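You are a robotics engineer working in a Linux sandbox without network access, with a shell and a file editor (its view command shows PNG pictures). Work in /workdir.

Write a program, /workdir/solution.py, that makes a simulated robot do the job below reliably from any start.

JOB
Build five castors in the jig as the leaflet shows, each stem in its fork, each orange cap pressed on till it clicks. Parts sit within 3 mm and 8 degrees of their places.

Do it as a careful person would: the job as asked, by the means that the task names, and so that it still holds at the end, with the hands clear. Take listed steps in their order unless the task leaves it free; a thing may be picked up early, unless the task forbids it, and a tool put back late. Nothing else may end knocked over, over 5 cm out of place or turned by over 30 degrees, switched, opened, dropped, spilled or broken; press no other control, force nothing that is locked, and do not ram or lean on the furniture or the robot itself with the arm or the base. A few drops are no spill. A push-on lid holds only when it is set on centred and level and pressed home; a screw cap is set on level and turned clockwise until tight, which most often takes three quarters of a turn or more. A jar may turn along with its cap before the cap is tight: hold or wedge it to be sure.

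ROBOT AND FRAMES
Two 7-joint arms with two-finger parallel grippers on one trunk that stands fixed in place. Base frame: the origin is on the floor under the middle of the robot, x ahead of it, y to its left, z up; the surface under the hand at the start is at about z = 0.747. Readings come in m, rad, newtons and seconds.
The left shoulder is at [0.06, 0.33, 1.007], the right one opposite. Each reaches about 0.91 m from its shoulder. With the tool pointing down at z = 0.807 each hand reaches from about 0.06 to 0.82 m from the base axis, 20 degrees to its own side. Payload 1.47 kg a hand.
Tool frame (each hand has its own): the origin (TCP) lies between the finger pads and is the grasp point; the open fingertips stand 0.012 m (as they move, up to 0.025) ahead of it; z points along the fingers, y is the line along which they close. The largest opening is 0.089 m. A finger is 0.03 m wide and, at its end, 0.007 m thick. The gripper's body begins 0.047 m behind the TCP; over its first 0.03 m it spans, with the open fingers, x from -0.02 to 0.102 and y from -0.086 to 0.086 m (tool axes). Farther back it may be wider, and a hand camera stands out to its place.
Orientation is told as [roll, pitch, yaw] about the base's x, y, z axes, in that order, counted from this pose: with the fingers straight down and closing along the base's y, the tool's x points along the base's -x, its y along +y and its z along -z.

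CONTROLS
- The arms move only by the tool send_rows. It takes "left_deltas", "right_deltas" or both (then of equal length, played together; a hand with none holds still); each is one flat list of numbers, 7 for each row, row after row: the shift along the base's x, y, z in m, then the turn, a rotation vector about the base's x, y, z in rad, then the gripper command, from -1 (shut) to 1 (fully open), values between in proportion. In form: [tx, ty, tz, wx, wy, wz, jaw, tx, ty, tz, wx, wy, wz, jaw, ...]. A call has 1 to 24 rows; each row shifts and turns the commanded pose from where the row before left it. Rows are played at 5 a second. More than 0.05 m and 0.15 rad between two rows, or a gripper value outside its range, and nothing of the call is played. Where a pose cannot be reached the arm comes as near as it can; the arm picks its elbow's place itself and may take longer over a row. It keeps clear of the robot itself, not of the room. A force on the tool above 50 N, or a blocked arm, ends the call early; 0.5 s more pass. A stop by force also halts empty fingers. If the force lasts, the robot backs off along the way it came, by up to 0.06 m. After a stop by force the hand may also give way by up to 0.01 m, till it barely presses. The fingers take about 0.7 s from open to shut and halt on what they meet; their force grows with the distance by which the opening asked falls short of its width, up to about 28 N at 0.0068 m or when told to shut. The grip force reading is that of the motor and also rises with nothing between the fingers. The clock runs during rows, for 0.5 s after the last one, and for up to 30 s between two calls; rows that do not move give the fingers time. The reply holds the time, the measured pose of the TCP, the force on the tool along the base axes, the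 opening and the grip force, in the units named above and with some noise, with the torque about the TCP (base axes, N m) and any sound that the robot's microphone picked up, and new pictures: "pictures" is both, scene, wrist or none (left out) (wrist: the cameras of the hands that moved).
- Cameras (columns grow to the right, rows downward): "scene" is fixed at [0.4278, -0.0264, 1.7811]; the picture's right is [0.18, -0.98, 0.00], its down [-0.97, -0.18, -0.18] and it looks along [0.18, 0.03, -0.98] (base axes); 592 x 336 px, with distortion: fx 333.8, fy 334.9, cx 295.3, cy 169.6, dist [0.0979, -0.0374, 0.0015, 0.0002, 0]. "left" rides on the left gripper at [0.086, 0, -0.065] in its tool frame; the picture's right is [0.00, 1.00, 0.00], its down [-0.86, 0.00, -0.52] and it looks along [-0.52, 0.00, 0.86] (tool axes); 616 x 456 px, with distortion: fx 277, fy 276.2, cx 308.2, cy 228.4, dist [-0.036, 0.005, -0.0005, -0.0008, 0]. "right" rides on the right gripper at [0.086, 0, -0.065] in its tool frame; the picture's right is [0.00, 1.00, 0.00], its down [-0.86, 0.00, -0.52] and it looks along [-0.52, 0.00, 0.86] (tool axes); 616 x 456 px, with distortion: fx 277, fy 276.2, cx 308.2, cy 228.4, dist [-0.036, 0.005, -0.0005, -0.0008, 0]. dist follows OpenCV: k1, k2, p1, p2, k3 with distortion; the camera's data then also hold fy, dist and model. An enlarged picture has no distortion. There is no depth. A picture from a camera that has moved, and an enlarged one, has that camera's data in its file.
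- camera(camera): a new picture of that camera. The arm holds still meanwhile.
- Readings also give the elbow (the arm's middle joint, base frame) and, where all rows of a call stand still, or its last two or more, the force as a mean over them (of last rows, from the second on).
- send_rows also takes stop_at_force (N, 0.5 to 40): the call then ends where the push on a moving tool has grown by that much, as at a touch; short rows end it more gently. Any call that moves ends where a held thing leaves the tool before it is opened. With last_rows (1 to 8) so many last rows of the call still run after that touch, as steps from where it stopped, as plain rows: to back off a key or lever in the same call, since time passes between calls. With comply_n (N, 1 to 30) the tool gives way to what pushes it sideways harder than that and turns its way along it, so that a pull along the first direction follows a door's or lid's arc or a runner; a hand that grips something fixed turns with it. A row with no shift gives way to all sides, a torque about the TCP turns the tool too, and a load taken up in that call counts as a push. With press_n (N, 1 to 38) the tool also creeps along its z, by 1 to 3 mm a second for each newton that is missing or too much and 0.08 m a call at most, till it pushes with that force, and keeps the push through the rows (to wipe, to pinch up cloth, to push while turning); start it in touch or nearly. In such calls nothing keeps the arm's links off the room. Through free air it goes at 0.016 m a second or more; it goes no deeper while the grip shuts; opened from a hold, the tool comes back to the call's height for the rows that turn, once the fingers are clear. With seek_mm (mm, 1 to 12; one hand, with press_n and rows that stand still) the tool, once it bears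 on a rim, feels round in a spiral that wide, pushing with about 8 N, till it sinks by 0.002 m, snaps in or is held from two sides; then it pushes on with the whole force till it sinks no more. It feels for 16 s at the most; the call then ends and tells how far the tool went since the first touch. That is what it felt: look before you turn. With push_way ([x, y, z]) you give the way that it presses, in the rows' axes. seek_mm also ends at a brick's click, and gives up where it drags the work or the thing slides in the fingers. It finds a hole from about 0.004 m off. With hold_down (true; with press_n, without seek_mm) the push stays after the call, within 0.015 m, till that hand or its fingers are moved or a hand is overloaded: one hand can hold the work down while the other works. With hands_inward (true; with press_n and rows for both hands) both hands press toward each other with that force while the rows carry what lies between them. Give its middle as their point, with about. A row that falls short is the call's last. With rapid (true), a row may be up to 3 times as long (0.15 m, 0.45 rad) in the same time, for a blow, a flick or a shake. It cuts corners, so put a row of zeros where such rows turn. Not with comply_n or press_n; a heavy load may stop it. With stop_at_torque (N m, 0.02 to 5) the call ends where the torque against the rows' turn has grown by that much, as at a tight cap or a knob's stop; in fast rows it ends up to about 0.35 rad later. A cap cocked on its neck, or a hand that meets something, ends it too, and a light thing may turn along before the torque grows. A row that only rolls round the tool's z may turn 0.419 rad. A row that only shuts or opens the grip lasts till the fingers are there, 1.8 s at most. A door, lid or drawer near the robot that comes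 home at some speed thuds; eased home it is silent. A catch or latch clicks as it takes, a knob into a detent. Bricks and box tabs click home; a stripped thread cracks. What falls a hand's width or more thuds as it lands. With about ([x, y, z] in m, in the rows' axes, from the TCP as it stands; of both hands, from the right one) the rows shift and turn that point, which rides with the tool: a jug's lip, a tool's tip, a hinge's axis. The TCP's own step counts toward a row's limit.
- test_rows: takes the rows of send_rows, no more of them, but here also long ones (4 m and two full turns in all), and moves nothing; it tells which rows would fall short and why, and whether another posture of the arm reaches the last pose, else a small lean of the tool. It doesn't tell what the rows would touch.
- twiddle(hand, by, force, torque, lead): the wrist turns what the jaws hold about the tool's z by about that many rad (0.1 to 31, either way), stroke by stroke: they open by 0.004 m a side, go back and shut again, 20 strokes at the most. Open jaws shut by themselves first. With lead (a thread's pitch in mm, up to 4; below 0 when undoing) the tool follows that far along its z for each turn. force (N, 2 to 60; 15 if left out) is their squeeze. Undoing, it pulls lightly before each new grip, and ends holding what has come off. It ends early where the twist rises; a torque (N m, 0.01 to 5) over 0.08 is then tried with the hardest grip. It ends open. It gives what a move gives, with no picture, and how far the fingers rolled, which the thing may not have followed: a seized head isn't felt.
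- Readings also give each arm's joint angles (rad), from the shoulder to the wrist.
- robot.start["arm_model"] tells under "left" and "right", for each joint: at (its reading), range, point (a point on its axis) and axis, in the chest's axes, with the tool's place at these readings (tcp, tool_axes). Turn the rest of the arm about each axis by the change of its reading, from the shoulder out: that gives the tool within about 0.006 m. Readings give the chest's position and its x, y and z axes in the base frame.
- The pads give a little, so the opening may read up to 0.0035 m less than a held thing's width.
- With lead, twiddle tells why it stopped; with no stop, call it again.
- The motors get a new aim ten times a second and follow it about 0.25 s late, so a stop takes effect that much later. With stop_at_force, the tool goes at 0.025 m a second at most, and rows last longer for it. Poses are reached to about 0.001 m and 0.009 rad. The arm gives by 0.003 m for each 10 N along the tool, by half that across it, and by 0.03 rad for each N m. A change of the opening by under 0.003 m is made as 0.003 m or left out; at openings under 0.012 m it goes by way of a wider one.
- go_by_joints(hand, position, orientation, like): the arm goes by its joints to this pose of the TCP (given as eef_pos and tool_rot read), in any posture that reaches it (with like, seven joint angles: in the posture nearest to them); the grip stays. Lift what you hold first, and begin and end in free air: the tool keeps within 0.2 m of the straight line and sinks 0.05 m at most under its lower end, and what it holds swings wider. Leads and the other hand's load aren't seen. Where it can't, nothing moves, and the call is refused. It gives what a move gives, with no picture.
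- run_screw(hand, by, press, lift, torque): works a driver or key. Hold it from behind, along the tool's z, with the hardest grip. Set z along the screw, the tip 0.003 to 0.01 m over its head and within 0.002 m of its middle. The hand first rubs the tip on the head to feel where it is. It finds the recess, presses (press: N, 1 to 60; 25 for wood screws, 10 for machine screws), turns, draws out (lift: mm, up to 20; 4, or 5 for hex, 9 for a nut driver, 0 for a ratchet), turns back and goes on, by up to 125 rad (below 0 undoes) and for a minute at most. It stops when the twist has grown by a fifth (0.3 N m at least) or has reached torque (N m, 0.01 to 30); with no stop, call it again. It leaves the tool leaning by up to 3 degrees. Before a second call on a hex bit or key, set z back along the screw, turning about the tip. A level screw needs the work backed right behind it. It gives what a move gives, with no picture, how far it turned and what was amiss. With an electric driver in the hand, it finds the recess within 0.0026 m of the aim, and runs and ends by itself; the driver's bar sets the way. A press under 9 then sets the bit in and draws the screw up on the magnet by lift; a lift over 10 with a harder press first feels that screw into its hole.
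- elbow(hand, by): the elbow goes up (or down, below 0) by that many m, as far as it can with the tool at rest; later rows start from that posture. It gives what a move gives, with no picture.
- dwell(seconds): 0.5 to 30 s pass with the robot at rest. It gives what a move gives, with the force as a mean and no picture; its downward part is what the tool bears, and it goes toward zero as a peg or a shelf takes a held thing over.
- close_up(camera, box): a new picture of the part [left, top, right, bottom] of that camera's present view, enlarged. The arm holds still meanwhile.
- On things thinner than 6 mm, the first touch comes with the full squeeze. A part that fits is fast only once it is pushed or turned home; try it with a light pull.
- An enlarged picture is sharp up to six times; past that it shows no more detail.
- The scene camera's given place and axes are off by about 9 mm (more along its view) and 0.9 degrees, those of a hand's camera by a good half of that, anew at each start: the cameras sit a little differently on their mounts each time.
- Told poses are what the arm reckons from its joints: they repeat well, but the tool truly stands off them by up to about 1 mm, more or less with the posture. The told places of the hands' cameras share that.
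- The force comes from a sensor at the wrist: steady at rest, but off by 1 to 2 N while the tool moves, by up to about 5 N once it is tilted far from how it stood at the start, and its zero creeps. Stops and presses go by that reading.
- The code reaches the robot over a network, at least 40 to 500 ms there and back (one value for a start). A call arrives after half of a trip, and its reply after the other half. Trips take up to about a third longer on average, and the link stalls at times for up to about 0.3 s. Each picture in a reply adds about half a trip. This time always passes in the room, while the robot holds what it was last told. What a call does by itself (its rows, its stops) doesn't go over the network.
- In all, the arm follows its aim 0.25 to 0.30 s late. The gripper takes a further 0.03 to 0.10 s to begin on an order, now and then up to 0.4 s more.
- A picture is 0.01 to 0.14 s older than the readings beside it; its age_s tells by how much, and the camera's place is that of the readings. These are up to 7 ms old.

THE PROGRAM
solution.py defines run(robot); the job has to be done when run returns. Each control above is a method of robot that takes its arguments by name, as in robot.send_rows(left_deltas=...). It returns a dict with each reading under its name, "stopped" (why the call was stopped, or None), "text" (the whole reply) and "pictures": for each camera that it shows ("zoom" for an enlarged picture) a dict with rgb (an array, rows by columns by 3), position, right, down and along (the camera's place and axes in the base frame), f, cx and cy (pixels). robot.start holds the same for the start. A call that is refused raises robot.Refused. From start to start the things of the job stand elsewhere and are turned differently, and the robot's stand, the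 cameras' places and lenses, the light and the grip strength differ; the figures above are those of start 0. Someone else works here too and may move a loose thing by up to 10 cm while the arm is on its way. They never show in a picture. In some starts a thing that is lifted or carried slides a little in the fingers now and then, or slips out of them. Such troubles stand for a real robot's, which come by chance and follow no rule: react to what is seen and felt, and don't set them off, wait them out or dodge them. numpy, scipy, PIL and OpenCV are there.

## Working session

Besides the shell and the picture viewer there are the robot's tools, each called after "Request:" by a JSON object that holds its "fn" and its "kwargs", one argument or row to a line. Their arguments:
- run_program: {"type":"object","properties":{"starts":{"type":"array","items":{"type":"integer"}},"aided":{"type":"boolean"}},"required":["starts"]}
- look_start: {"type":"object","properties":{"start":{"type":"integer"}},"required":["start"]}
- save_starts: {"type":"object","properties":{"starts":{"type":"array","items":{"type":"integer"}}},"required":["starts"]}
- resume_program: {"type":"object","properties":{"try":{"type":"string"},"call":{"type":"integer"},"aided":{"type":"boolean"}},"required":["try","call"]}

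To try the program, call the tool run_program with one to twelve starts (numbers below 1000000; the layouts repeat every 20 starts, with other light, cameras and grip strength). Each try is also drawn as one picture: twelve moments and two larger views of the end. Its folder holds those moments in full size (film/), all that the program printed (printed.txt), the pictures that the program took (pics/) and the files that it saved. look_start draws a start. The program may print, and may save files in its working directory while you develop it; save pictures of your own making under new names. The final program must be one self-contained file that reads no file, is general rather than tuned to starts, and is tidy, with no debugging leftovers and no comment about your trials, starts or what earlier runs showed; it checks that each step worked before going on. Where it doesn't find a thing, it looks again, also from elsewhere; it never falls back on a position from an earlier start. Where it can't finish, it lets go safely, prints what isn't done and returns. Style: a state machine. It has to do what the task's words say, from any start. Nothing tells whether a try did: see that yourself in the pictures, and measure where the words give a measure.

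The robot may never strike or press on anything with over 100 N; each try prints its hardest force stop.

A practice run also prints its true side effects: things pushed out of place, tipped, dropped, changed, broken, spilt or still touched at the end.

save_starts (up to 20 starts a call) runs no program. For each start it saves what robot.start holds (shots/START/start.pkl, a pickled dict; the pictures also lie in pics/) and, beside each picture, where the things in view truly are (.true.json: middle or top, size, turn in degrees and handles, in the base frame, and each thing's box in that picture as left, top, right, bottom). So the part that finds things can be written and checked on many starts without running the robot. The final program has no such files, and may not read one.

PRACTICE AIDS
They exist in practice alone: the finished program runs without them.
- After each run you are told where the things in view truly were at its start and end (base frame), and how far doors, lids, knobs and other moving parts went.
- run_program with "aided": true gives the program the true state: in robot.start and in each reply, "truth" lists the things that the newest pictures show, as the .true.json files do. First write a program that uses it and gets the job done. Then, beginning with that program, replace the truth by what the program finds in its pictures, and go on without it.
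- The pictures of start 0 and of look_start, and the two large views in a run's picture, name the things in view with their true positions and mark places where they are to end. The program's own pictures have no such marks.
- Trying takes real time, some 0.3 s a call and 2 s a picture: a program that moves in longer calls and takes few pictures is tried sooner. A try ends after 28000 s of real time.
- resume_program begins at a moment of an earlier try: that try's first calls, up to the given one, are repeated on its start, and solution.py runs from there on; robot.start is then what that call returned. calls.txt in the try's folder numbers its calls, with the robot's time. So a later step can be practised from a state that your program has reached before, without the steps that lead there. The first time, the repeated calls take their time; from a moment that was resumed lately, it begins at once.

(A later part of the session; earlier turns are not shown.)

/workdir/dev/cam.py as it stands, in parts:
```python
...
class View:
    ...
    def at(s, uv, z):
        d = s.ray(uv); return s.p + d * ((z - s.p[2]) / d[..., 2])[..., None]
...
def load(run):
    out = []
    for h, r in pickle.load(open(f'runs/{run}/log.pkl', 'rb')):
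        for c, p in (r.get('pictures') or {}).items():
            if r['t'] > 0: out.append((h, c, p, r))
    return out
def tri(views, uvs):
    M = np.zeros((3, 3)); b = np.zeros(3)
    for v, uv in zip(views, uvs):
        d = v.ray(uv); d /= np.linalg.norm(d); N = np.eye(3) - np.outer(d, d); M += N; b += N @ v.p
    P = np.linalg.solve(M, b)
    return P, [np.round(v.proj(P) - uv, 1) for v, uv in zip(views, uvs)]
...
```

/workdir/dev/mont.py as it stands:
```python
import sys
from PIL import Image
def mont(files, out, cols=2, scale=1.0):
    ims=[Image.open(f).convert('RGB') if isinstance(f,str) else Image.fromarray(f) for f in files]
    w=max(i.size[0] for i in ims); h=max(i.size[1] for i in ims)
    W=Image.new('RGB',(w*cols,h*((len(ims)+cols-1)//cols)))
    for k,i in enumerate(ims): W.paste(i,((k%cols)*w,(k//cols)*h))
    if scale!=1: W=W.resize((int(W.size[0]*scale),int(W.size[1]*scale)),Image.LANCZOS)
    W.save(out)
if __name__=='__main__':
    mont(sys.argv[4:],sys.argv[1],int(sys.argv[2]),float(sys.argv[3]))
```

View /workdir/pics/a.png

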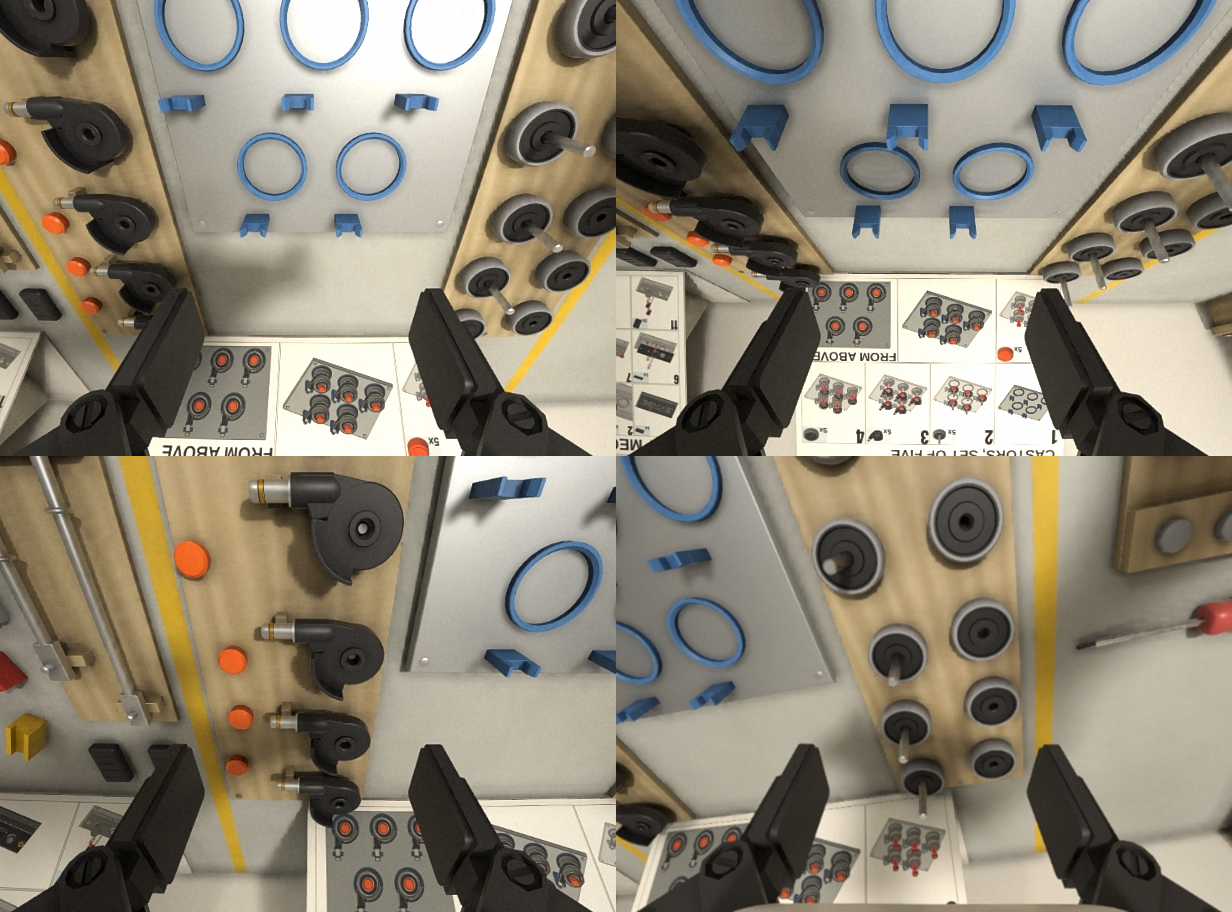

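```bash
cd /workdir; cat > dev/m3.py <<'EOF'
import sys; sys.path.insert(0,'dev')
from cam import *
D=load('004_start0'); x=np.load('dev/xr.npy')
V={k:View(D[k][2],x[:6]) for k in range(17)}
def T(name,d):
    P,e=tri([V[k] for k in d],[np.array(u,float) for u in d.values()]); print(name,P*1e3,e); return P
print('leaflet foot',V[0].at(np.array([300,337.]),0.747),V[8].at(np.array([308,348.]),0.747))
T('cap pic mid row1',{0:(221,360),6:(232,292),8:(379,372)})
T('cap pic row2',{0:(234,404),6:(247,326),8:(413,429)})
T('cap 5x',{0:(419,447),6:(389,354)})
# middle fork of the near row
T('fork tip a',{0:(283,110),6:(275,149),1:(272,124)})
T('fork tip b',{0:(311,110),6:(310,149),1:(311,124)})
T('fork foot a',{0:(282,94),6:(274,104),1:(273,102)})
T('fork foot b',{0:(313,94),6:(313,104),1:(312,102)})
print('board edge',V[8].at(np.array([215,343.]),0.748),V[8].at(np.array([365,343.]),0.748))
print('plate',V[0].at(np.array([196,233.]),0.752),V[0].at(np.array([449,233.]),0.752))
EOF
python3 dev/m3.py
```

```text
leaflet foot [ 0.8509 -0.0434  0.747 ] [ 0.8577 -0.2294  0.747 ]
cap pic mid row1 [ 871.087  -148.5141  768.8922] [array([ 0.2, -0.2]), array([-0.2, -0.1]), array([0.1, 0.5])]
cap pic row2 [ 886.8732 -122.0885  818.3921] [array([0.1, 0.7]), array([0. , 0.7]), array([-0.6, -1.9])]
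cap 5x [909.6563  96.3773 853.9226] [array([-0.4, -0.1]), array([0.3, 0.1])]
fork tip a [558.7065 -47.7721 781.3926] [array([ 0.6, -1.3]), array([-1.1, -0.1]), array([0.4, 1.9])]
fork tip b [558.7718 -28.1561 781.2117] [array([ 0.8, -1.3]), array([-0.9, -0.1]), array([-0.1,  1.9])]
fork foot a [551.5756 -50.2165 751.7407] [array([ 1.2, -0.7]), array([-2. , -0.1]), array([0.3, 1.1])]
fork foot b [551.6254 -26.8694 751.5881] [array([ 0.4, -0.8]), array([-1.4, -0.1]), array([1. , 1.1])]
board edge [ 0.8492 -0.3373  0.748 ] [ 0.8464 -0.164   0.748 ]
plate [ 0.6802 -0.1458  0.752 ] [0.68   0.1115 0.752 ]
```

```bash
cd /workdir; cat > dev/base.py <<'EOF'
import numpy as np, pickle, os, math, time
from scipy.spatial.transform import Rotation as Rot
np.set_printoptions(precision=4, suppress=True, linewidth=200)
R0 = np.diag([-1., 1, -1])
def rot(yaw=0, lean=0):
    return Rot.from_euler('yz', [-lean, yaw]).as_matrix() @ R0
def ext(gap): return 0.012 + math.sqrt(0.055**2 - (gap/2 - 0.0089)**2) - 0.042
LOG = []
class Arm:
    def __init__(s, robot, hand):
        s.robot, s.hand = robot, hand
        s.yaw = 0; s.truth = robot.start.get('truth')
        s.read(robot.start); s.want = s.gap
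    def read(s, r):
        h = s.hand
        if r.get('truth'): s.truth = r['truth']
        if h + '_eef_pos' not in r:
            LOG.append((h, {**s.r, **r})); return r
        s.p = np.array(r[h + '_eef_pos']); s.R = Rot.from_euler('xyz', r[h + '_tool_rot']).as_matrix() @ R0
        y = math.atan2(-s.R[0, 1], s.R[1, 1]); s.yaw += (y - s.yaw + math.pi) % (2 * math.pi) - math.pi
        s.lean = math.asin(-s.R[2, 0]); s.gap = r[h + '_finger_gap']
        s.r = r
        LOG.append((h, r))
        return r
    def send(s, rows, pictures='none', aim=None, tag='', **kw):
        jaw = min(1, 2 * s.want / 0.0888 - 1); h = s.hand
        while rows:
            part, rows = rows[:24], rows[24:]
            r = s.robot.send_rows(**{h + '_deltas': [float(x) for q in part for x in (*q, jaw)]}, pictures=pictures if not rows else 'none', **kw)
            s.read(r)
            ex = [l for l in r['text'].split('\n') if not l.startswith(('left_', 'right_', 'chest', 't:')) and 'allow' not in l]
            if r['stopped'] or any('reach' in l for l in ex): break
        print(h[0], tag, r['t'], s.p, '' if aim is None else np.round((s.p - aim) * 1e3, 1), 'y%.2f l%.3f' % (s.yaw, s.lean), 'F', r[h + '_force'], 'gap', s.gap, r[h + '_finger_force'], 'j7', r[h + '_joint angles'][6], r['stopped'] or '', ex or '', [k for k in r if not k.startswith(('left_', 'right_', 'chest')) and k not in ('t','text','stopped','pictures','truth') and 'allow' not in k] or '')
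        return r
    def go(s, *poses, gap=None, step=0.04, extra=0, **kw):
        if gap is not None: s.want = gap
        a = np.r_[s.p, s.yaw, s.lean]; p, R = s.p, s.R; rows = []
        for b in poses:
            b = np.array(b, float)
            n = max(1, math.ceil(np.linalg.norm((b - a)[:3]) / step), math.ceil(np.linalg.norm((b - a)[3:]) / 0.13))
            for k in range(1, n + 1):
                c = a + (b - a) * k / n; Q = rot(*c[3:])
                rows.append(np.r_[c[:3] - p, Rot.from_matrix(Q @ R.T).as_rotvec()]); p, R = c[:3], Q
            a = b
        return s.send(rows + [np.zeros(6)] * extra, aim=p, **kw)
    def shift(s, d, step=0.04, extra=0, **kw):
        d = np.array(d, float); n = max(1, math.ceil(np.linalg.norm(d) / step))
        return s.send([np.r_[d / n, 0, 0, 0]] * n + [np.zeros(6)] * extra, **kw)
    def jaw(s, gap, **kw):
        s.want = gap
        return s.send([np.zeros(6)], **kw)
    def zoom(s, box):
        return s.read(s.robot.close_up(camera=s.hand, box=box))
def dump():
    pickle.dump(LOG, open('log.pkl', 'wb'))
def pose(G, d, gap, yaw, lean, up=0):
    return np.r_[np.array(G) + rot(yaw, lean)[:, 2] * (d - ext(gap)) + [0, 0, up], yaw, lean]
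RINGS = np.array([[.505, -.105], [.505, -.02], [.505, .065], [.61, -.0625], [.61, .0225]]); ZP = 0.752
def show(A, name, near):
    for t in A.truth:
        if t['name'] == name and np.linalg.norm(np.array(t['centre'][:2]) - near[:2]) < 0.04: print('      TRUE', t['name'], t['centre'], t['yaw'], t['tilt'], t['foot_top_z'])
EOF
cat > dev/e2.py <<'EOF'
def near(A, name, xy):
    return min((t for t in A.truth if t['name'] == name), key=lambda t: np.linalg.norm(np.array(t['centre'][:2]) - xy))
def cycle(A, name, xy, hG, d, width, opening, yaw, lean, ring, foot, yaw2, off=0, fixed=False, cap=False, ride=0.075):
    print('---', name)
    A.go(pose([xy[0]-0.01, xy[1], 0.748 + hG], d, width, yaw, lean, 0.08), gap=opening, pictures='wrist', extra=2, tag='look')
    c = np.array(xy if fixed else near(A, name, xy)['centre'][:2])
    o = lambda y: rot(y)[:2, 1] * off
    G = np.r_[c + o(yaw), 0.748 + hG]
    A.go(pose(G, d, width, yaw, lean, 0.045), pictures='wrist', extra=2, tag='hover')
    A.go(pose(G, d, width, yaw, lean), step=0.005, stop_at_force=6, pictures='wrist', tag='down'); show(A, name, c)
    A.jaw(0, pictures='wrist', tag='grip'); show(A, name, c)
    A.shift([0, 0, 0.03], step=0.01, pictures='wrist', tag='lift'); show(A, name, c)
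    T = np.r_[RINGS[ring] + o(yaw2), foot + hG]
    H = 0.748 + hG + ride
    A.go(pose(np.r_[G[:2], H], d, width, yaw, lean), pose(np.r_[0.6, G[1], H], d, width, yaw, lean), pose(np.r_[0.6, G[1], H], d, width, yaw2, lean), pose(np.r_[T[:2], H], d, width, yaw2, lean), pictures='wrist', extra=2, tag='carry'); show(A, name, T)
    A.zoom([168, 170, 448, 380])
    A.go(pose(np.r_[T[:2], 0.764 + hG if foot < 0.76 else 0.815 + hG], d, width, yaw2, lean), pictures='wrist', extra=2, tag='over'); show(A, name, T)
    A.shift([0, 0, pose(T, d, width, yaw2, lean)[2] - A.p[2] - 0.003], step=0.002, stop_at_force=6, pictures='wrist', tag='insert %.4f' % pose(T, d, width, yaw2, lean)[2]); show(A, name, T)
    if cap:
        for f in (12, 24, 36):
            A.send([np.zeros(6)] * 6, press_n=f, push_way=[0, 0, -1], pictures='wrist', tag='press %d' % f); show(A, name, T)
    A.jaw(opening, pictures='wrist', tag='open'); show(A, name, T)
    A.shift([0, 0, 0.07], step=0.02, pictures='wrist', tag='up'); show(A, name, T)
def run(robot):
    L, R = Arm(robot, 'left'), Arm(robot, 'right')
    PL, PR = [0.5, 0.42, 0.95, 0.6, 0], [0.5, -0.42, 0.95, -0.6, 0]
    try:
        R.go(PR)
        cycle(L, 'axle wheel', [0.5, 0.17], 0.043, 0.015, 0.007, 0.034, 0.1, 0, 1, ZP, 0.3)
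        cycle(L, 'axle wheel', [0.815, 0.163], 0.043, 0.015, 0.007, 0.034, 0.0, 0.26, 3, ZP, 0.3)
        L.go(PL)
        cycle(R, 'castor body', [0.495, -0.1975], 0.019, 0.006, 0.052, 0.064, 0.35, 0, 1, ZP + 0.0055, 0.35 - 1.5 * math.pi, off=-0.004, fixed=True, ride=0.085)
        R.go([0.55, -0.15, 0.92, 0, 0])
        cycle(R, 'castor body', [0.815, -0.1975], 0.019, 0.0035, 0.052, 0.064, 0.35, 0.24, 3, ZP + 0.0055, 0.35 - 1.5 * math.pi, off=-0.004, fixed=True, ride=0.085)
        R.go([0.55, -0.15, 0.92, -2, 0], PR)
        cycle(L, 'plain wheel', [0.5, 0.245], 0.008, 0.006, 0.05, 0.062, 0.1, 0, 1, ZP + 0.033, 0.6, ride=0.085)
        cycle(L, 'plain wheel', [0.802, 0.243], 0.008, 0.003, 0.05, 0.062, 0.0, 0.24, 3, ZP + 0.033, 0.6, ride=0.085)
        L.go(PL)
        cycle(R, 'axle cap', [0.515, -0.302], 0.0055, 0.004, 0.022, 0.036, 0.0, 0, 1, ZP + 0.049, 0, cap=True, ride=0.085)
    finally:
        dump()
EOF
cat dev/base.py dev/e2.py > solution.py
```

```text
(no output)
```

Request:
{"fn": "run_program", "kwargs": {
  "starts": [0],
  "aided": true
}}

```text
start 0: the program ran to its end; ended at 192 s after 91 calls; force stops 0; side effects: none; picture: runs/005_start0/film.png
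truly, at the start (base frame, m): axle wheel middle [0.5, 0.17, 0.777], turned -88.0 degrees; castor body middle [0.496, -0.218, 0.767], turned -180.0 degrees; plain wheel middle [0.501, 0.245, 0.756], turned -96.0 degrees; axle wheel middle [0.58, 0.159, 0.777], turned -102.0 degrees; castor body middle [0.576, -0.218, 0.767], turned -180.0 degrees; plain wheel middle [0.575, 0.243, 0.756], turned -90.0 degrees; axle wheel middle [0.66, 0.175, 0.777], turned -88.0 degrees; castor body middle [0.656, -0.218, 0.767], turned -180.0 degrees; plain wheel middle [0.654, 0.246, 0.756], turned -93.0 degrees; axle wheel middle [0.735, 0.163, 0.777], turned -90.0 degrees; castor body middle [0.736, -0.218, 0.767], turned -180.0 degrees; plain wheel middle [0.727, 0.248, 0.756], turned -84.0 degrees; axle wheel middle [0.815, 0.163, 0.777], turned -90.0 degrees; castor body middle [0.816, -0.218, 0.767], turned -180.0 degrees; plain wheel middle [0.802, 0.243, 0.756], turned -91.0 degrees; axle cap middle [0.515, -0.302, 0.753], turned -94.0 degrees
truly, at the end (base frame, m): axle wheel middle [0.505, -0.02, 0.781], turned -74.0 degrees; castor body middle [0.526, -0.018, 0.777], turned -91.0 degrees; plain wheel middle [0.506, -0.019, 0.794], turned -68.0 degrees; axle wheel middle [0.58, 0.159, 0.777], turned -102.0 degrees; castor body middle [0.576, -0.218, 0.767], turned -180.0 degrees; plain wheel middle [0.575, 0.243, 0.756], turned -90.0 degrees; axle wheel middle [0.66, 0.175, 0.777], turned -88.0 degrees; castor body middle [0.656, -0.218, 0.767], turned -180.0 degrees; plain wheel middle [0.654, 0.246, 0.756], turned -93.0 degrees; axle wheel middle [0.735, 0.163, 0.777], turned -90.0 degrees; castor body middle [0.736, -0.218, 0.767], turned -180.0 degrees;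 plain wheel middle [0.727, 0.248, 0.756], turned -84.0 degrees; axle wheel middle [0.611, -0.062, 0.781], turned -71.0 degrees; castor body middle [0.631, -0.061, 0.777], turned -90.0 degrees; plain wheel middle [0.611, -0.062, 0.794], turned -56.0 degrees; axle cap middle [0.505, -0.02, 0.808], turned -94.0 degrees
 0.8539] [-0.3 -0.6 -0.6] y-0.01 l0.003 F [0.1, -0.2, -0.1] gap 0.036 0.0 j7 -2.887   
r hover 169.3 [ 0.5146 -0.3019  0.8202] [-0.4  0.1  0.7] y0.00 l-0.005 F [0.0, -0.3, -0.1] gap 0.036 0.1 j7 -2.775   
r down 172.0 [ 0.515  -0.3023  0.7734] [ 0.  -0.3 -1.1] y-0.00 l0.006 F [0.1, -0.2, 0.1] gap 0.036 0.1 j7 -2.651   
      TRUE axle cap [0.515, -0.302, 0.753] -94.0 0 [0.748, 0.759]
r grip 173.2 [ 0.5151 -0.3023  0.7736]  y-0.01 l0.006 F [0.2, -0.4, 0.2] gap 0.0219 27.4 j7 -2.651   
      TRUE axle cap [0.515, -0.302, 0.753] -94.0 0 [0.748, 0.759]
r lift 174.6 [ 0.5142 -0.302   0.8036]  y-0.01 l0.006 F [0.2, -0.4, -0.4] gap 0.0219 27.4 j7 -2.719   
      TRUE axle cap [0.514, -0.302, 0.783] -94.0 0 [0.778, 0.789]
r carry 178.5 [ 0.5055 -0.0204  0.8592] [ 0.5 -0.4 -0.3] y0.00 l-0.002 F [0.0, -0.4, -0.1] gap 0.0219 27.6 j7 -2.171   
      TRUE axle cap [0.505, -0.02, 0.839] -93.0 1 [0.833, 0.844]
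r over 179.9 [ 0.5047 -0.0205  0.8419] [-0.3 -0.5  0.4] y0.00 l-0.002 F [0.3, -0.1, -0.1] gap 0.0219 27.9 j7 -2.154   
      TRUE axle cap [0.504, -0.02, 0.821] -93.0 0 [0.816, 0.827]
r insert 0.8275 182.7 [ 0.5057 -0.0194  0.8296]  y0.00 l-0.002 F [0.1, -0.3, 0.5] gap 0.0219 27.1 j7 -2.142 stopped in row 9 (right hand): the force on the tool changed by as much as was asked; the commanded pose now lies on the row's line, as far along as the tool got ["stopped in row 9 (right hand): the force on the tool changed by as much as was asked; the commanded pose now lies on the row's line, as far along as the tool got"] ['stopped in row 9 (right hand)']
      TRUE axle cap [0.505, -0.019, 0.809] -93.0 0 [0.804, 0.815]
r press 12 184.6 [ 0.5059 -0.0191  0.8294]  y0.00 l0.002 F [-1.9, -1.9, 10.9] gap 0.0219 28.0 j7 -2.14   
      TRUE axle cap [0.506, -0.019, 0.809] -93.0 0 [0.803, 0.814]
r press 24 186.5 [ 0.5062 -0.019   0.8273]  y0.00 l0.003 F [-6.7, -6.3, 24.4] gap 0.0219 27.9 j7 -2.136  ['heard: snap'] ['heard']
      TRUE axle cap [0.506, -0.019, 0.808] -94.0 1 [0.802, 0.813]
r press 36 188.3 [ 0.5064 -0.0188  0.8272]  y0.00 l0.002 F [-10.4, -10.0, 35.2] gap 0.0219 27.7 j7 -2.135   
      TRUE axle cap [0.506, -0.019, 0.808] -94.0 1 [0.802, 0.813]
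r open 190.3 [ 0.5062 -0.0194  0.8275]  y0.00 l0.002 F [0.1, -0.2, -0.2] gap 0.036 0.1 j7 -2.136   
      TRUE axle cap [0.505, -0.02, 0.808] -94.0 0 [0.802, 0.813]
r up 191.8 [ 0.5046 -0.0204  0.8788]  y0.00 l0.004 F [0.1, -0.2, -0.2] gap 0.036 0.0 j7 -2.19   
      TRUE axle cap [0.505, -0.02, 0.808] -94.0 0 [0.802, 0.813]
```

```bash
cd /workdir; cut -c1-330 runs/005_start0/printed.txt
```

```text
r  1.6 [ 0.4999 -0.4197  0.9497] [-0.1  0.3 -0.3] y-0.60 l-0.000 F [0.5, 0.2, 0.0] gap 0.0888 0.1 j7 -2.251   
--- axle wheel
l look 3.9 [0.4899 0.1699 0.8803] [-0.1 -0.1 -0.4] y0.10 l-0.000 F [0.0, 0.2, -0.1] gap 0.0339 0.1 j7 -2.705   
l hover 5.2 [0.5005 0.1705 0.846 ] [0.5 0.5 0.3] y0.10 l-0.000 F [-0.2, 0.2, 0.0] gap 0.0339 0.2 j7 -2.742   
l down 7.9 [0.5001 0.17   0.8009] [0.1 0.  0.2] y0.10 l-0.000 F [0.2, 0.1, -0.2] gap 0.0339 0.0 j7 -2.782   
      TRUE axle wheel [0.5, 0.17, 0.777] -88.0 0 [0.748, 0.805]
l grip 9.2 [0.5001 0.1699 0.8011]  y0.10 l-0.000 F [0.1, 0.1, -0.1] gap 0.0081 28.1 j7 -2.782   
      TRUE axle wheel [0.5, 0.17, 0.777] -88.0 0 [0.748, 0.805]
l lift 10.5 [0.5002 0.1701 0.8311]  y0.10 l-0.000 F [0.0, 0.0, -0.5] gap 0.0081 28.1 j7 -2.758   
      TRUE axle wheel [0.5, 0.17, 0.807] -88.0 0 [0.778, 0.836]
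l carry 14.2 [ 0.5051 -0.0202  0.8755] [ 0.1 -0.2 -0.2] y0.29 l-0.000 F [0.0, 0.2, -0.5] gap 0.0081 27.5 j7 -2.253   
      TRUE axle wheel [0.505, -0.02, 0.851] -76.0 0 [0.822, 0.88]
l over 15.9 [ 0.5052 -0.0197  0.8163] [ 0.2  0.3 -0.4] y0.30 l0.003 F [-0.1, 0.1, -0.5] gap 0.0081 28.3 j7 -2.257   
      TRUE axle wheel [0.505, -0.019, 0.792] -76.0 0 [0.763, 0.821]
l insert 0.8047 18.5 [ 0.5054 -0.0204  0.8052]  y0.30 l0.003 F [0.2, -0.3, 0.3] gap 0.0081 28.3 j7 -2.258 stopped in row 8 (left hand): the force on the tool changed by as much as was asked; the commanded pose now lies on the row's line, as far along as the tool got ["stopped in row 8 (left hand): the force on the tool changed b
      TRUE axle wheel [0.505, -0.02, 0.781] -76.0 0 [0.752, 0.81]
l open 19.6 [ 0.5054 -0.0204  0.8051]  y0.30 l0.003 F [0.1, -0.1, -0.1] gap 0.0336 0.0 j7 -2.258   
      TRUE axle wheel [0.506, -0.02, 0.781] -76.0 0 [0.752, 0.809]
l up 21.1 [ 0.5056 -0.0205  0.8749]  y0.30 l0.003 F [0.2, 0.2, -0.2] gap 0.0336 0.1 j7 -2.234   
      TRUE axle wheel [0.506, -0.02, 0.781] -76.0 0 [0.752, 0.809]
--- axle wheel
l look 24.0 [0.8017 0.1634 0.8807] [-0.8  0.4  0.3] y-0.00 l0.255 F [0.1, 0.0, 0.1] gap 0.0336 0.0 j7 -2.937   
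l hover 25.3 [0.8127 0.1628 0.846 ] [ 0.2 -0.2  0.6] y-0.00 l0.266 F [0.2, 0.1, 0.2] gap 0.0336 0.0 j7 -2.932   
l down 28.1 [0.8129 0.1625 0.7991] [ 0.4 -0.5 -1.3] y-0.00 l0.257 F [0.3, 0.0, 0.3] gap 0.0336 0.1 j7 -2.929   
      TRUE axle wheel [0.815, 0.163, 0.777] -90.0 0 [0.748, 0.805]
l grip 29.2 [0.8129 0.1628 0.7994]  y-0.00 l0.255 F [0.1, 0.2, 0.0] gap 0.0081 28.0 j7 -2.929   
      TRUE axle wheel [0.815, 0.163, 0.777] -90.0 0 [0.748, 0.805]
l lift 30.5 [0.8129 0.1629 0.8289]  y-0.00 l0.255 F [-0.1, 0.1, -1.0] gap 0.0081 28.3 j7 -2.927   
      TRUE axle wheel [0.815, 0.163, 0.806] -90.0 0 [0.778, 0.835]
l carry 35.1 [ 0.6079 -0.0632  0.8757] [0.3 0.  0.3] y0.31 l0.260 F [-0.1, 0.1, -0.4] gap 0.0081 27.8 j7 -2.119   
      TRUE axle wheel [0.61, -0.062, 0.853] -69.0 1 [0.824, 0.882]
l over 36.7 [ 0.6076 -0.0628  0.816 ] [-0.   0.4 -0.4] y0.30 l0.260 F [0.0, 0.1, -0.6] gap 0.0081 27.5 j7 -2.103   
      TRUE axle wheel [0.609, -0.062, 0.793] -69.0 1 [0.764, 0.822]
l insert 0.8044 39.0 [ 0.6081 -0.0633  0.8035]  y0.30 l0.260 F [-0.1, 0.6, 2.1] gap 0.0081 28.2 j7 -2.098   
      TRUE axle wheel [0.61, -0.062, 0.781] -69.0 0 [0.752, 0.81]
l open 40.1 [ 0.608  -0.0635  0.8025]  y0.30 l0.260 F [0.3, 0.0, -0.1] gap 0.0336 0.1 j7 -2.098   
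      TRUE axle wheel [0.61, -0.062, 0.781] -69.0 0 [0.752, 0.809]
l up 41.6 [ 0.6075 -0.0631  0.8719]  y0.30 l0.258 F [0.1, 0.2, -0.5] gap 0.0336 0.1 j7 -2.128   
      TRUE axle wheel [0.61, -0.062, 0.781] -69.0 0 [0.752, 0.809]
l  44.9 [0.4998 0.4204 0.9506] [-0.2  0.4  0.6] y0.60 l0.003 F [-0.3, -0.1, -0.4] gap 0.0336 0.0 j7 -2.709   
--- castor body
r look 47.6 [ 0.4842 -0.1981  0.8635] [-0.8 -0.6  0.2] y0.35 l-0.000 F [-0.1, 0.0, -0.2] gap 0.0639 0.0 j7 -2.599   
r hover 48.9 [ 0.4959 -0.2008  0.8279] [-0.5  0.5 -0.4] y0.35 l-0.002 F [-0.1, 0.0, 0.0] gap 0.0639 0.1 j7 -2.576   
r down 51.4 [ 0.4974 -0.2024  0.7828] [ 1.  -1.1 -0.5] y0.35 l0.000 F [0.0, -0.2, 0.0] gap 0.0639 0.0 j7 -2.534   
      TRUE castor body [0.496, -0.218, 0.767] -180.0 0 [0.75, 0.784]
r grip 53.1 [ 0.4973 -0.2022  0.7831]  y0.35 l0.000 F [-0.1, -0.2, 0.1] gap 0.0513 28.1 j7 -2.534   
      TRUE castor body [0.497, -0.219, 0.767] -180.0 0 [0.75, 0.784]
r lift 54.5 [ 0.4972 -0.2019  0.8131]  y0.35 l0.000 F [0.0, 0.0, -0.5] gap 0.0513 27.4 j7 -2.573   
      TRUE castor body [0.497, -0.218, 0.797] -180.0 0 [0.78, 0.814]
r carry 66.5 [ 0.5091 -0.0193  0.8687] [ 0.3 -0.7  0.4] y-4.36 l0.002 F [-0.1, -0.1, -0.4] gap 0.0513 28.2 j7 1.993   
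      TRUE castor body [0.526, -0.02, 0.852] -90.0 1 [0.835, 0.87]
r over 68.2 [ 0.5081 -0.0192  0.7985] [-0.7 -0.6 -0.8] y-4.36 l0.002 F [0.1, 0.1, -0.4] gap 0.0513 27.8 j7 2.059   
      TRUE castor body [0.525, -0.019, 0.783] -90.0 2 [0.765, 0.801]
r insert 0.7928 70.2 [ 0.5089 -0.0187  0.7933]  y-4.36 l-0.000 F [-0.2, -0.1, 0.5] gap 0.0513 27.9 j7 2.063 stopped in row 5 (right hand): the force on the tool changed by as much as was asked; the commanded pose now lies on the row's line, as far along as the tool got ["stopped in row 5 (right hand): the force on the tool chang
      TRUE castor body [0.526, -0.019, 0.777] -90.0 1 [0.76, 0.795]
r open 71.3 [ 0.5089 -0.0187  0.7933]  y-4.36 l-0.000 F [-0.1, -0.2, 0.0] gap 0.0639 0.2 j7 2.065   
      TRUE castor body [0.525, -0.019, 0.777] -90.0 0 [0.76, 0.794]
r up 72.8 [ 0.5083 -0.0188  0.8631]  y-4.36 l-0.000 F [0.1, -0.2, -0.2] gap 0.0639 0.1 j7 2.002   
      TRUE castor body [0.525, -0.019, 0.777] -90.0 0 [0.76, 0.794]
r  80.9 [ 0.5491 -0.1503  0.9214] [-0.9 -0.3  1.4] y0.00 l0.003 F [-0.2, -0.4, 0.3] gap 0.0639 0.1 j7 -2.309   
--- castor body
r look 83.4 [ 0.8015 -0.2003  0.8649] [ 0.7 -1.3 -0.3] y0.35 l0.239 F [-0.1, 0.2, -0.1] gap 0.0639 0.1 j7 -3.009   
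r hover 84.7 [ 0.8119 -0.2027  0.8304] [-0.3  0.1  0.2] y0.35 l0.239 F [-0.2, 0.0, -0.1] gap 0.0639 0.0 j7 -3.039   
r down 87.4 [ 0.8124 -0.2026  0.7857] [0.2 0.2 0.5] y0.35 l0.239 F [-0.1, -0.1, -0.2] gap 0.0639 0.2 j7 -3.033   
      TRUE castor body [0.816, -0.218, 0.767] -180.0 0 [0.75, 0.784]
r grip 89.2 [ 0.8123 -0.2024  0.7855]  y0.35 l0.239 F [0.1, 0.0, -0.1] gap 0.0513 27.5 j7 -3.033   
      TRUE castor body [0.816, -0.217, 0.767] -180.0 1 [0.749, 0.784]
r lift 90.5 [ 0.8119 -0.2031  0.8146]  y0.35 l0.237 F [0.0, -0.1, -0.8] gap 0.0513 28.0 j7 -3.04   
      TRUE castor body [0.816, -0.218, 0.796] -180.0 1 [0.779, 0.814]
r carry 102.8 [ 0.617  -0.0659  0.8707] [ 1.7 -0.6  0.5] y-4.37 l0.241 F [0.2, 0.4, -0.7] gap 0.0507 27.5 j7 1.653   
      TRUE castor body [0.633, -0.063, 0.852] -87.0 2 [0.834, 0.87]
r over 104.7 [ 0.6145 -0.0649  0.8016] [-0.8  0.4  0.4] y-4.37 l0.243 F [0.7, 1.4, -0.5] gap 0.0507 27.8 j7 1.662   
      TRUE castor body [0.63, -0.062, 0.783] -87.0 3 [0.764, 0.802]
r insert 0.7947 106.4 [ 0.6147 -0.0645  0.7969]  y-4.37 l0.241 F [0.1, 0.8, 0.8] gap 0.0507 27.2 j7 1.662 stopped in row 5 (right hand): the force on the tool changed by as much as was asked; the commanded pose now lies on the row's line, as far along as the tool got ["stopped in row 5 (right hand): the force on the tool changed
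      TRUE castor body [0.63, -0.062, 0.778] -87.0 3 [0.76, 0.797]
r open 107.5 [ 0.6148 -0.0652  0.7966]  y-4.36 l0.241 F [0.4, 0.6, -0.4] gap 0.0639 0.1 j7 1.655   
      TRUE castor body [0.63, -0.061, 0.777] -89.0 0 [0.76, 0.794]
r up 109.0 [ 0.6152 -0.0657  0.8672]  y-4.36 l0.241 F [0.3, 0.4, -0.6] gap 0.0639 0.0 j7 1.653   
      TRUE castor body [0.63, -0.061, 0.777] -89.0 0 [0.76, 0.794]
r  116.4 [ 0.5008 -0.4174  0.9499] [ 0.8  2.6 -0.1] y-0.60 l0.005 F [0.0, 0.5, 0.0] gap 0.0639 0.1 j7 -2.827   
--- plain wheel
l look 118.7 [0.4904 0.2453 0.8529] [0.4 0.3 0.3] y0.10 l0.003 F [0.0, 0.3, -0.4] gap 0.0615 0.0 j7 -2.869   
l hover 120.0 [0.501  0.2448 0.8173] [ 0.  -0.2 -0.3] y0.10 l-0.004 F [-0.1, 0.2, 0.0] gap 0.0615 0.0 j7 -2.922   
l down 122.5 [0.5007 0.2448 0.7729] [-0.3 -0.2  0.3] y0.10 l0.005 F [0.2, -0.1, 0.1] gap 0.0615 0.0 j7 -2.978   
      TRUE plain wheel [0.501, 0.245, 0.756] -96.0 0 [0.748, 0.764]
l grip 124.3 [0.5006 0.245  0.7728]  y0.10 l0.005 F [0.2, 0.0, 0.0] gap 0.0489 28.0 j7 -2.978   
      TRUE plain wheel [0.501, 0.245, 0.756] -96.0 0 [0.748, 0.764]
l lift 125.6 [0.5004 0.2448 0.8028]  y0.10 l0.005 F [-0.1, 0.3, -0.4] gap 0.0489 28.5 j7 -2.937   
      TRUE plain wheel [0.501, 0.244, 0.786] -96.0 0 [0.778, 0.794]
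l carry 130.1 [ 0.5048 -0.0201  0.8572] [-0.2 -0.1 -0.4] y0.60 l-0.004 F [0.0, 0.3, -0.3] gap 0.0489 27.5 j7 -1.986   
      TRUE plain wheel [0.505, -0.019, 0.84] -67.0 0 [0.832, 0.849]
l over 131.6 [ 0.5053 -0.0194  0.8396] [0.3 0.6 0. ] y0.60 l0.002 F [0.0, 0.1, -0.3] gap 0.0489 28.0 j7 -1.988   
      TRUE plain wheel [0.506, -0.018, 0.823] -67.0 1 [0.814, 0.831]
l insert 0.8096 135.9 [ 0.5052 -0.02    0.811 ]  y0.60 l0.002 F [-0.7, 0.1, 0.6] gap 0.0489 28.1 j7 -1.995 stopped in row 17 (left hand): the force on the tool changed by as much as was asked; the commanded pose now lies on the row's line, as far along as the tool got ["stopped in row 17 (left hand): the force on the tool change
      TRUE plain wheel [0.505, -0.019, 0.794] -67.0 1 [0.786, 0.802]
l open 137.0 [ 0.5052 -0.02    0.811 ]  y0.60 l0.002 F [-0.1, 0.0, -0.1] gap 0.0624 0.2 j7 -1.995   
      TRUE plain wheel [0.505, -0.019, 0.794] -67.0 0 [0.786, 0.802]
l up 138.5 [ 0.5056 -0.0196  0.8816]  y0.60 l0.002 F [0.0, 0.1, 0.0] gap 0.0624 0.0 j7 -1.962   
      TRUE plain wheel [0.505, -0.019, 0.794] -67.0 0 [0.786, 0.802]
--- plain wheel
l look 141.8 [0.7872 0.2438 0.8538] [-0.1  0.8 -1.2] y-0.00 l0.243 F [0.0, 0.2, -0.3] gap 0.0624 0.1 j7 -3.063   
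l hover 143.2 [0.7976 0.2428 0.8204] [ 0.3 -0.2  0.4] y-0.00 l0.239 F [0.0, 0.2, -0.1] gap 0.0624 0.1 j7 -3.056   
l down 145.9 [0.7975 0.2423 0.7744] [ 0.2 -0.7 -0.6] y-0.00 l0.239 F [-0.3, 0.2, 0.0] gap 0.0624 0.1 j7 -2.997   
      TRUE plain wheel [0.802, 0.243, 0.756] -91.0 0 [0.748, 0.764]
l grip 147.6 [0.7975 0.2423 0.7746]  y-0.00 l0.239 F [-0.1, 0.1, 0.1] gap 0.0501 28.3 j7 -2.997   
      TRUE plain wheel [0.802, 0.242, 0.756] -91.0 0 [0.748, 0.764]
l lift 148.9 [0.7974 0.2424 0.8051]  y-0.00 l0.238 F [0.0, 0.0, -0.5] gap 0.0501 27.9 j7 -2.997   
      TRUE plain wheel [0.802, 0.242, 0.786] -91.0 0 [0.778, 0.795]
l carry 154.2 [ 0.6057 -0.0649  0.8601] [-0.5  0.2  0.1] y0.60 l0.239 F [-0.1, 0.3, -0.3] gap 0.0501 27.5 j7 -1.737   
      TRUE plain wheel [0.609, -0.062, 0.842] -56.0 0 [0.834, 0.85]
l over 155.7 [ 0.6066 -0.0654  0.8426] [ 0.4 -0.3  0.6] y0.60 l0.239 F [0.0, 0.2, -0.3] gap 0.0501 27.6 j7 -1.726   
      TRUE plain wheel [0.61, -0.062, 0.824] -56.0 0 [0.816, 0.832]
l insert 0.8120 160.0 [ 0.6068 -0.0654  0.8127]  y0.60 l0.239 F [-0.2, 0.3, 0.7] gap 0.0501 27.8 j7 -1.71 stopped in row 17 (left hand): the force on the tool changed by as much as was asked; the commanded pose now lies on the row's line, as far along as the tool got ["stopped in row 17 (left hand): the force on the tool changed
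      TRUE plain wheel [0.611, -0.062, 0.794] -56.0 0 [0.786, 0.802]
l open 161.1 [ 0.6068 -0.0653  0.8126]  y0.60 l0.239 F [-0.1, 0.1, 0.1] gap 0.0621 0.0 j7 -1.71   
      TRUE plain wheel [0.611, -0.062, 0.794] -56.0 0 [0.786, 0.802]
l up 162.6 [ 0.6066 -0.0648  0.8823]  y0.61 l0.244 F [0.1, -0.1, -0.4] gap 0.0621 0.1 j7 -1.733   
      TRUE plain wheel [0.611, -0.062, 0.794] -56.0 0 [0.786, 0.802]
l  165.9 [0.4994 0.4198 0.9503] [-0.6 -0.2  0.3] y0.59 l-0.004 F [0.3, 0.1, -0.1] gap 0.0621 0.0 j7 -2.737   
--- axle cap
r look 167.9 [ 0.5047 -0.3026  0.8539] [-0.3 -0.6 -0.6] y-0.01 l0.003 F [0.1, -0.2, -0.1] gap 0.036 0.0 j7 -2.887   
r hover 169.3 [ 0.5146 -0.3019  0.8202] [-0.4  0.1  0.7] y0.00 l-0.005 F [0.0, -0.3, -0.1] gap 0.036 0.1 j7 -2.775   
r down 172.0 [ 0.515  -0.3023  0.7734] [ 0.  -0.3 -1.1] y-0.00 l0.006 F [0.1, -0.2, 0.1] gap 0.036 0.1 j7 -2.651   
      TRUE axle cap [0.515, -0.302, 0.753] -94.0 0 [0.748, 0.759]
r grip 173.2 [ 0.5151 -0.3023  0.7736]  y-0.01 l0.006 F [0.2, -0.4, 0.2] gap 0.0219 27.4 j7 -2.651   
      TRUE axle cap [0.515, -0.302, 0.753] -94.0 0 [0.748, 0.759]
r lift 174.6 [ 0.5142 -0.302   0.8036]  y-0.01 l0.006 F [0.2, -0.4, -0.4] gap 0.0219 27.4 j7 -2.719   
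      TRUE axle cap [0.514, -0.302, 0.783] -94.0 0 [0.778, 0.789]
r carry 178.5 [ 0.5055 -0.0204  0.8592] [ 0.5 -0.4 -0.3] y0.00 l-0.002 F [0.0, -0.4, -0.1] gap 0.0219 27.6 j7 -2.171   
      TRUE axle cap [0.505, -0.02, 0.839] -93.0 1 [0.833, 0.844]
r over 179.9 [ 0.5047 -0.0205  0.8419] [-0.3 -0.5  0.4] y0.00 l-0.002 F [0.3, -0.1, -0.1] gap 0.0219 27.9 j7 -2.154   
      TRUE axle cap [0.504, -0.02, 0.821] -93.0 0 [0.816, 0.827]
r insert 0.8275 182.7 [ 0.5057 -0.0194  0.8296]  y0.00 l-0.002 F [0.1, -0.3, 0.5] gap 0.0219 27.1 j7 -2.142 stopped in row 9 (right hand): the force on the tool changed by as much as was asked; the commanded pose now lies on the row's line, as far along as the tool got ["stopped in row 9 (right hand): the force on the tool chang
      TRUE axle cap [0.505, -0.019, 0.809] -93.0 0 [0.804, 0.815]
r press 12 184.6 [ 0.5059 -0.0191  0.8294]  y0.00 l0.002 F [-1.9, -1.9, 10.9] gap 0.0219 28.0 j7 -2.14   
      TRUE axle cap [0.506, -0.019, 0.809] -93.0 0 [0.803, 0.814]
r press 24 186.5 [ 0.5062 -0.019   0.8273]  y0.00 l0.003 F [-6.7, -6.3, 24.4] gap 0.0219 27.9 j7 -2.136  ['heard: snap'] ['heard']
      TRUE axle cap [0.506, -0.019, 0.808] -94.0 1 [0.802, 0.813]
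r press 36 188.3 [ 0.5064 -0.0188  0.8272]  y0.00 l0.002 F [-10.4, -10.0, 35.2] gap 0.0219 27.7 j7 -2.135   
      TRUE axle cap [0.506, -0.019, 0.808] -94.0 1 [0.802, 0.813]
r open 190.3 [ 0.5062 -0.0194  0.8275]  y0.00 l0.002 F [0.1, -0.2, -0.2] gap 0.036 0.1 j7 -2.136   
      TRUE axle cap [0.505, -0.02, 0.808] -94.0 0 [0.802, 0.813]
r up 191.8 [ 0.5046 -0.0204  0.8788]  y0.00 l0.004 F [0.1, -0.2, -0.2] gap 0.036 0.0 j7 -2.19   
      TRUE axle cap [0.505, -0.02, 0.808] -94.0 0 [0.802, 0.813]
```

```bash
cd /workdir; cat > dev/m4.py <<'EOF'
import sys; sys.path.insert(0,'dev')
from cam import *
from mont import mont
D=load('005_start0'); print(len(D))
print([(k,r['t'],c[0]) for k,(h,c,p,r) in enumerate(D)])
mont([D[k][2]['rgb'] for k in (4,5,7,26,27,29,48,49,51)],'pics/a.png',3,0.8)
mont([D[k][2]['rgb'] for k in (70,71,73,75,80,54,56,59,35)],'pics/b.png',3,0.8)
EOF
python3 dev/m4.py
```

```text
80
[(0, 3.9, 'l'), (1, 5.2, 'l'), (2, 7.9, 'l'), (3, 9.2, 'l'), (4, 10.5, 'l'), (5, 14.2, 'l'), (6, 14.2, 'z'), (7, 15.9, 'l'), (8, 18.5, 'l'), (9, 19.6, 'l'), (10, 21.1, 'l'), (11, 24.0, 'l'), (12, 25.3, 'l'), (13, 28.1, 'l'), (14, 29.2, 'l'), (15, 30.5, 'l'), (16, 35.1, 'l'), (17, 35.1, 'z'), (18, 36.7, 'l'), (19, 39.0, 'l'), (20, 40.1, 'l'), (21, 41.6, 'l'), (22, 47.6, 'r'), (23, 48.9, 'r'), (24, 51.4, 'r'), (25, 53.1, 'r'), (26, 54.5, 'r'), (27, 66.5, 'r'), (28, 66.5, 'z'), (29, 68.2, 'r'), (30, 70.2, 'r'), (31, 71.3, 'r'), (32, 72.8, 'r'), (33, 83.4, 'r'), (34, 84.7, 'r'), (35, 87.4, 'r'), (36, 89.2, 'r'), (37, 90.5, 'r'), (38, 102.8, 'r'), (39, 102.8, 'z'), (40, 104.7, 'r'), (41, 106.4, 'r'), (42, 107.5, 'r'), (43, 109.0, 'r'), (44, 118.7, 'l'), (45, 120.0, 'l'), (46, 122.5, 'l'), (47, 124.3, 'l'), (48, 125.6, 'l'), (49, 130.1, 'l'), (50, 130.1, 'z'), (51, 131.6, 'l'),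 (52, 135.9, 'l'), (53, 137.0, 'l'), (54, 138.5, 'l'), (55, 141.8, 'l'), (56, 143.2, 'l'), (57, 145.9, 'l'), (58, 147.6, 'l'), (59, 148.9, 'l'), (60, 154.2, 'l'), (61, 154.2, 'z'), (62, 155.7, 'l'), (63, 160.0, 'l'), (64, 161.1, 'l'), (65, 162.6, 'l'), (66, 167.9, 'r'), (67, 169.3, 'r'), (68, 172.0, 'r'), (69, 173.2, 'r'), (70, 174.6, 'r'), (71, 178.5, 'r'), (72, 178.5, 'z'), (73, 179.9, 'r'), (74, 182.7, 'r'), (75, 184.6, 'r'), (76, 186.5, 'r'), (77, 188.3, 'r'), (78, 190.3, 'r'), (79, 191.8, 'r')]Traceback (most recent call last):
  File "/workdir/dev/m4.py", line 7, in <module>
    mont([D[k][2]['rgb'] for k in (70,71,73,75,80,54,56,59,35)],'pics/b.png',3,0.8)
          ~^^^
IndexError: list index out of range
```

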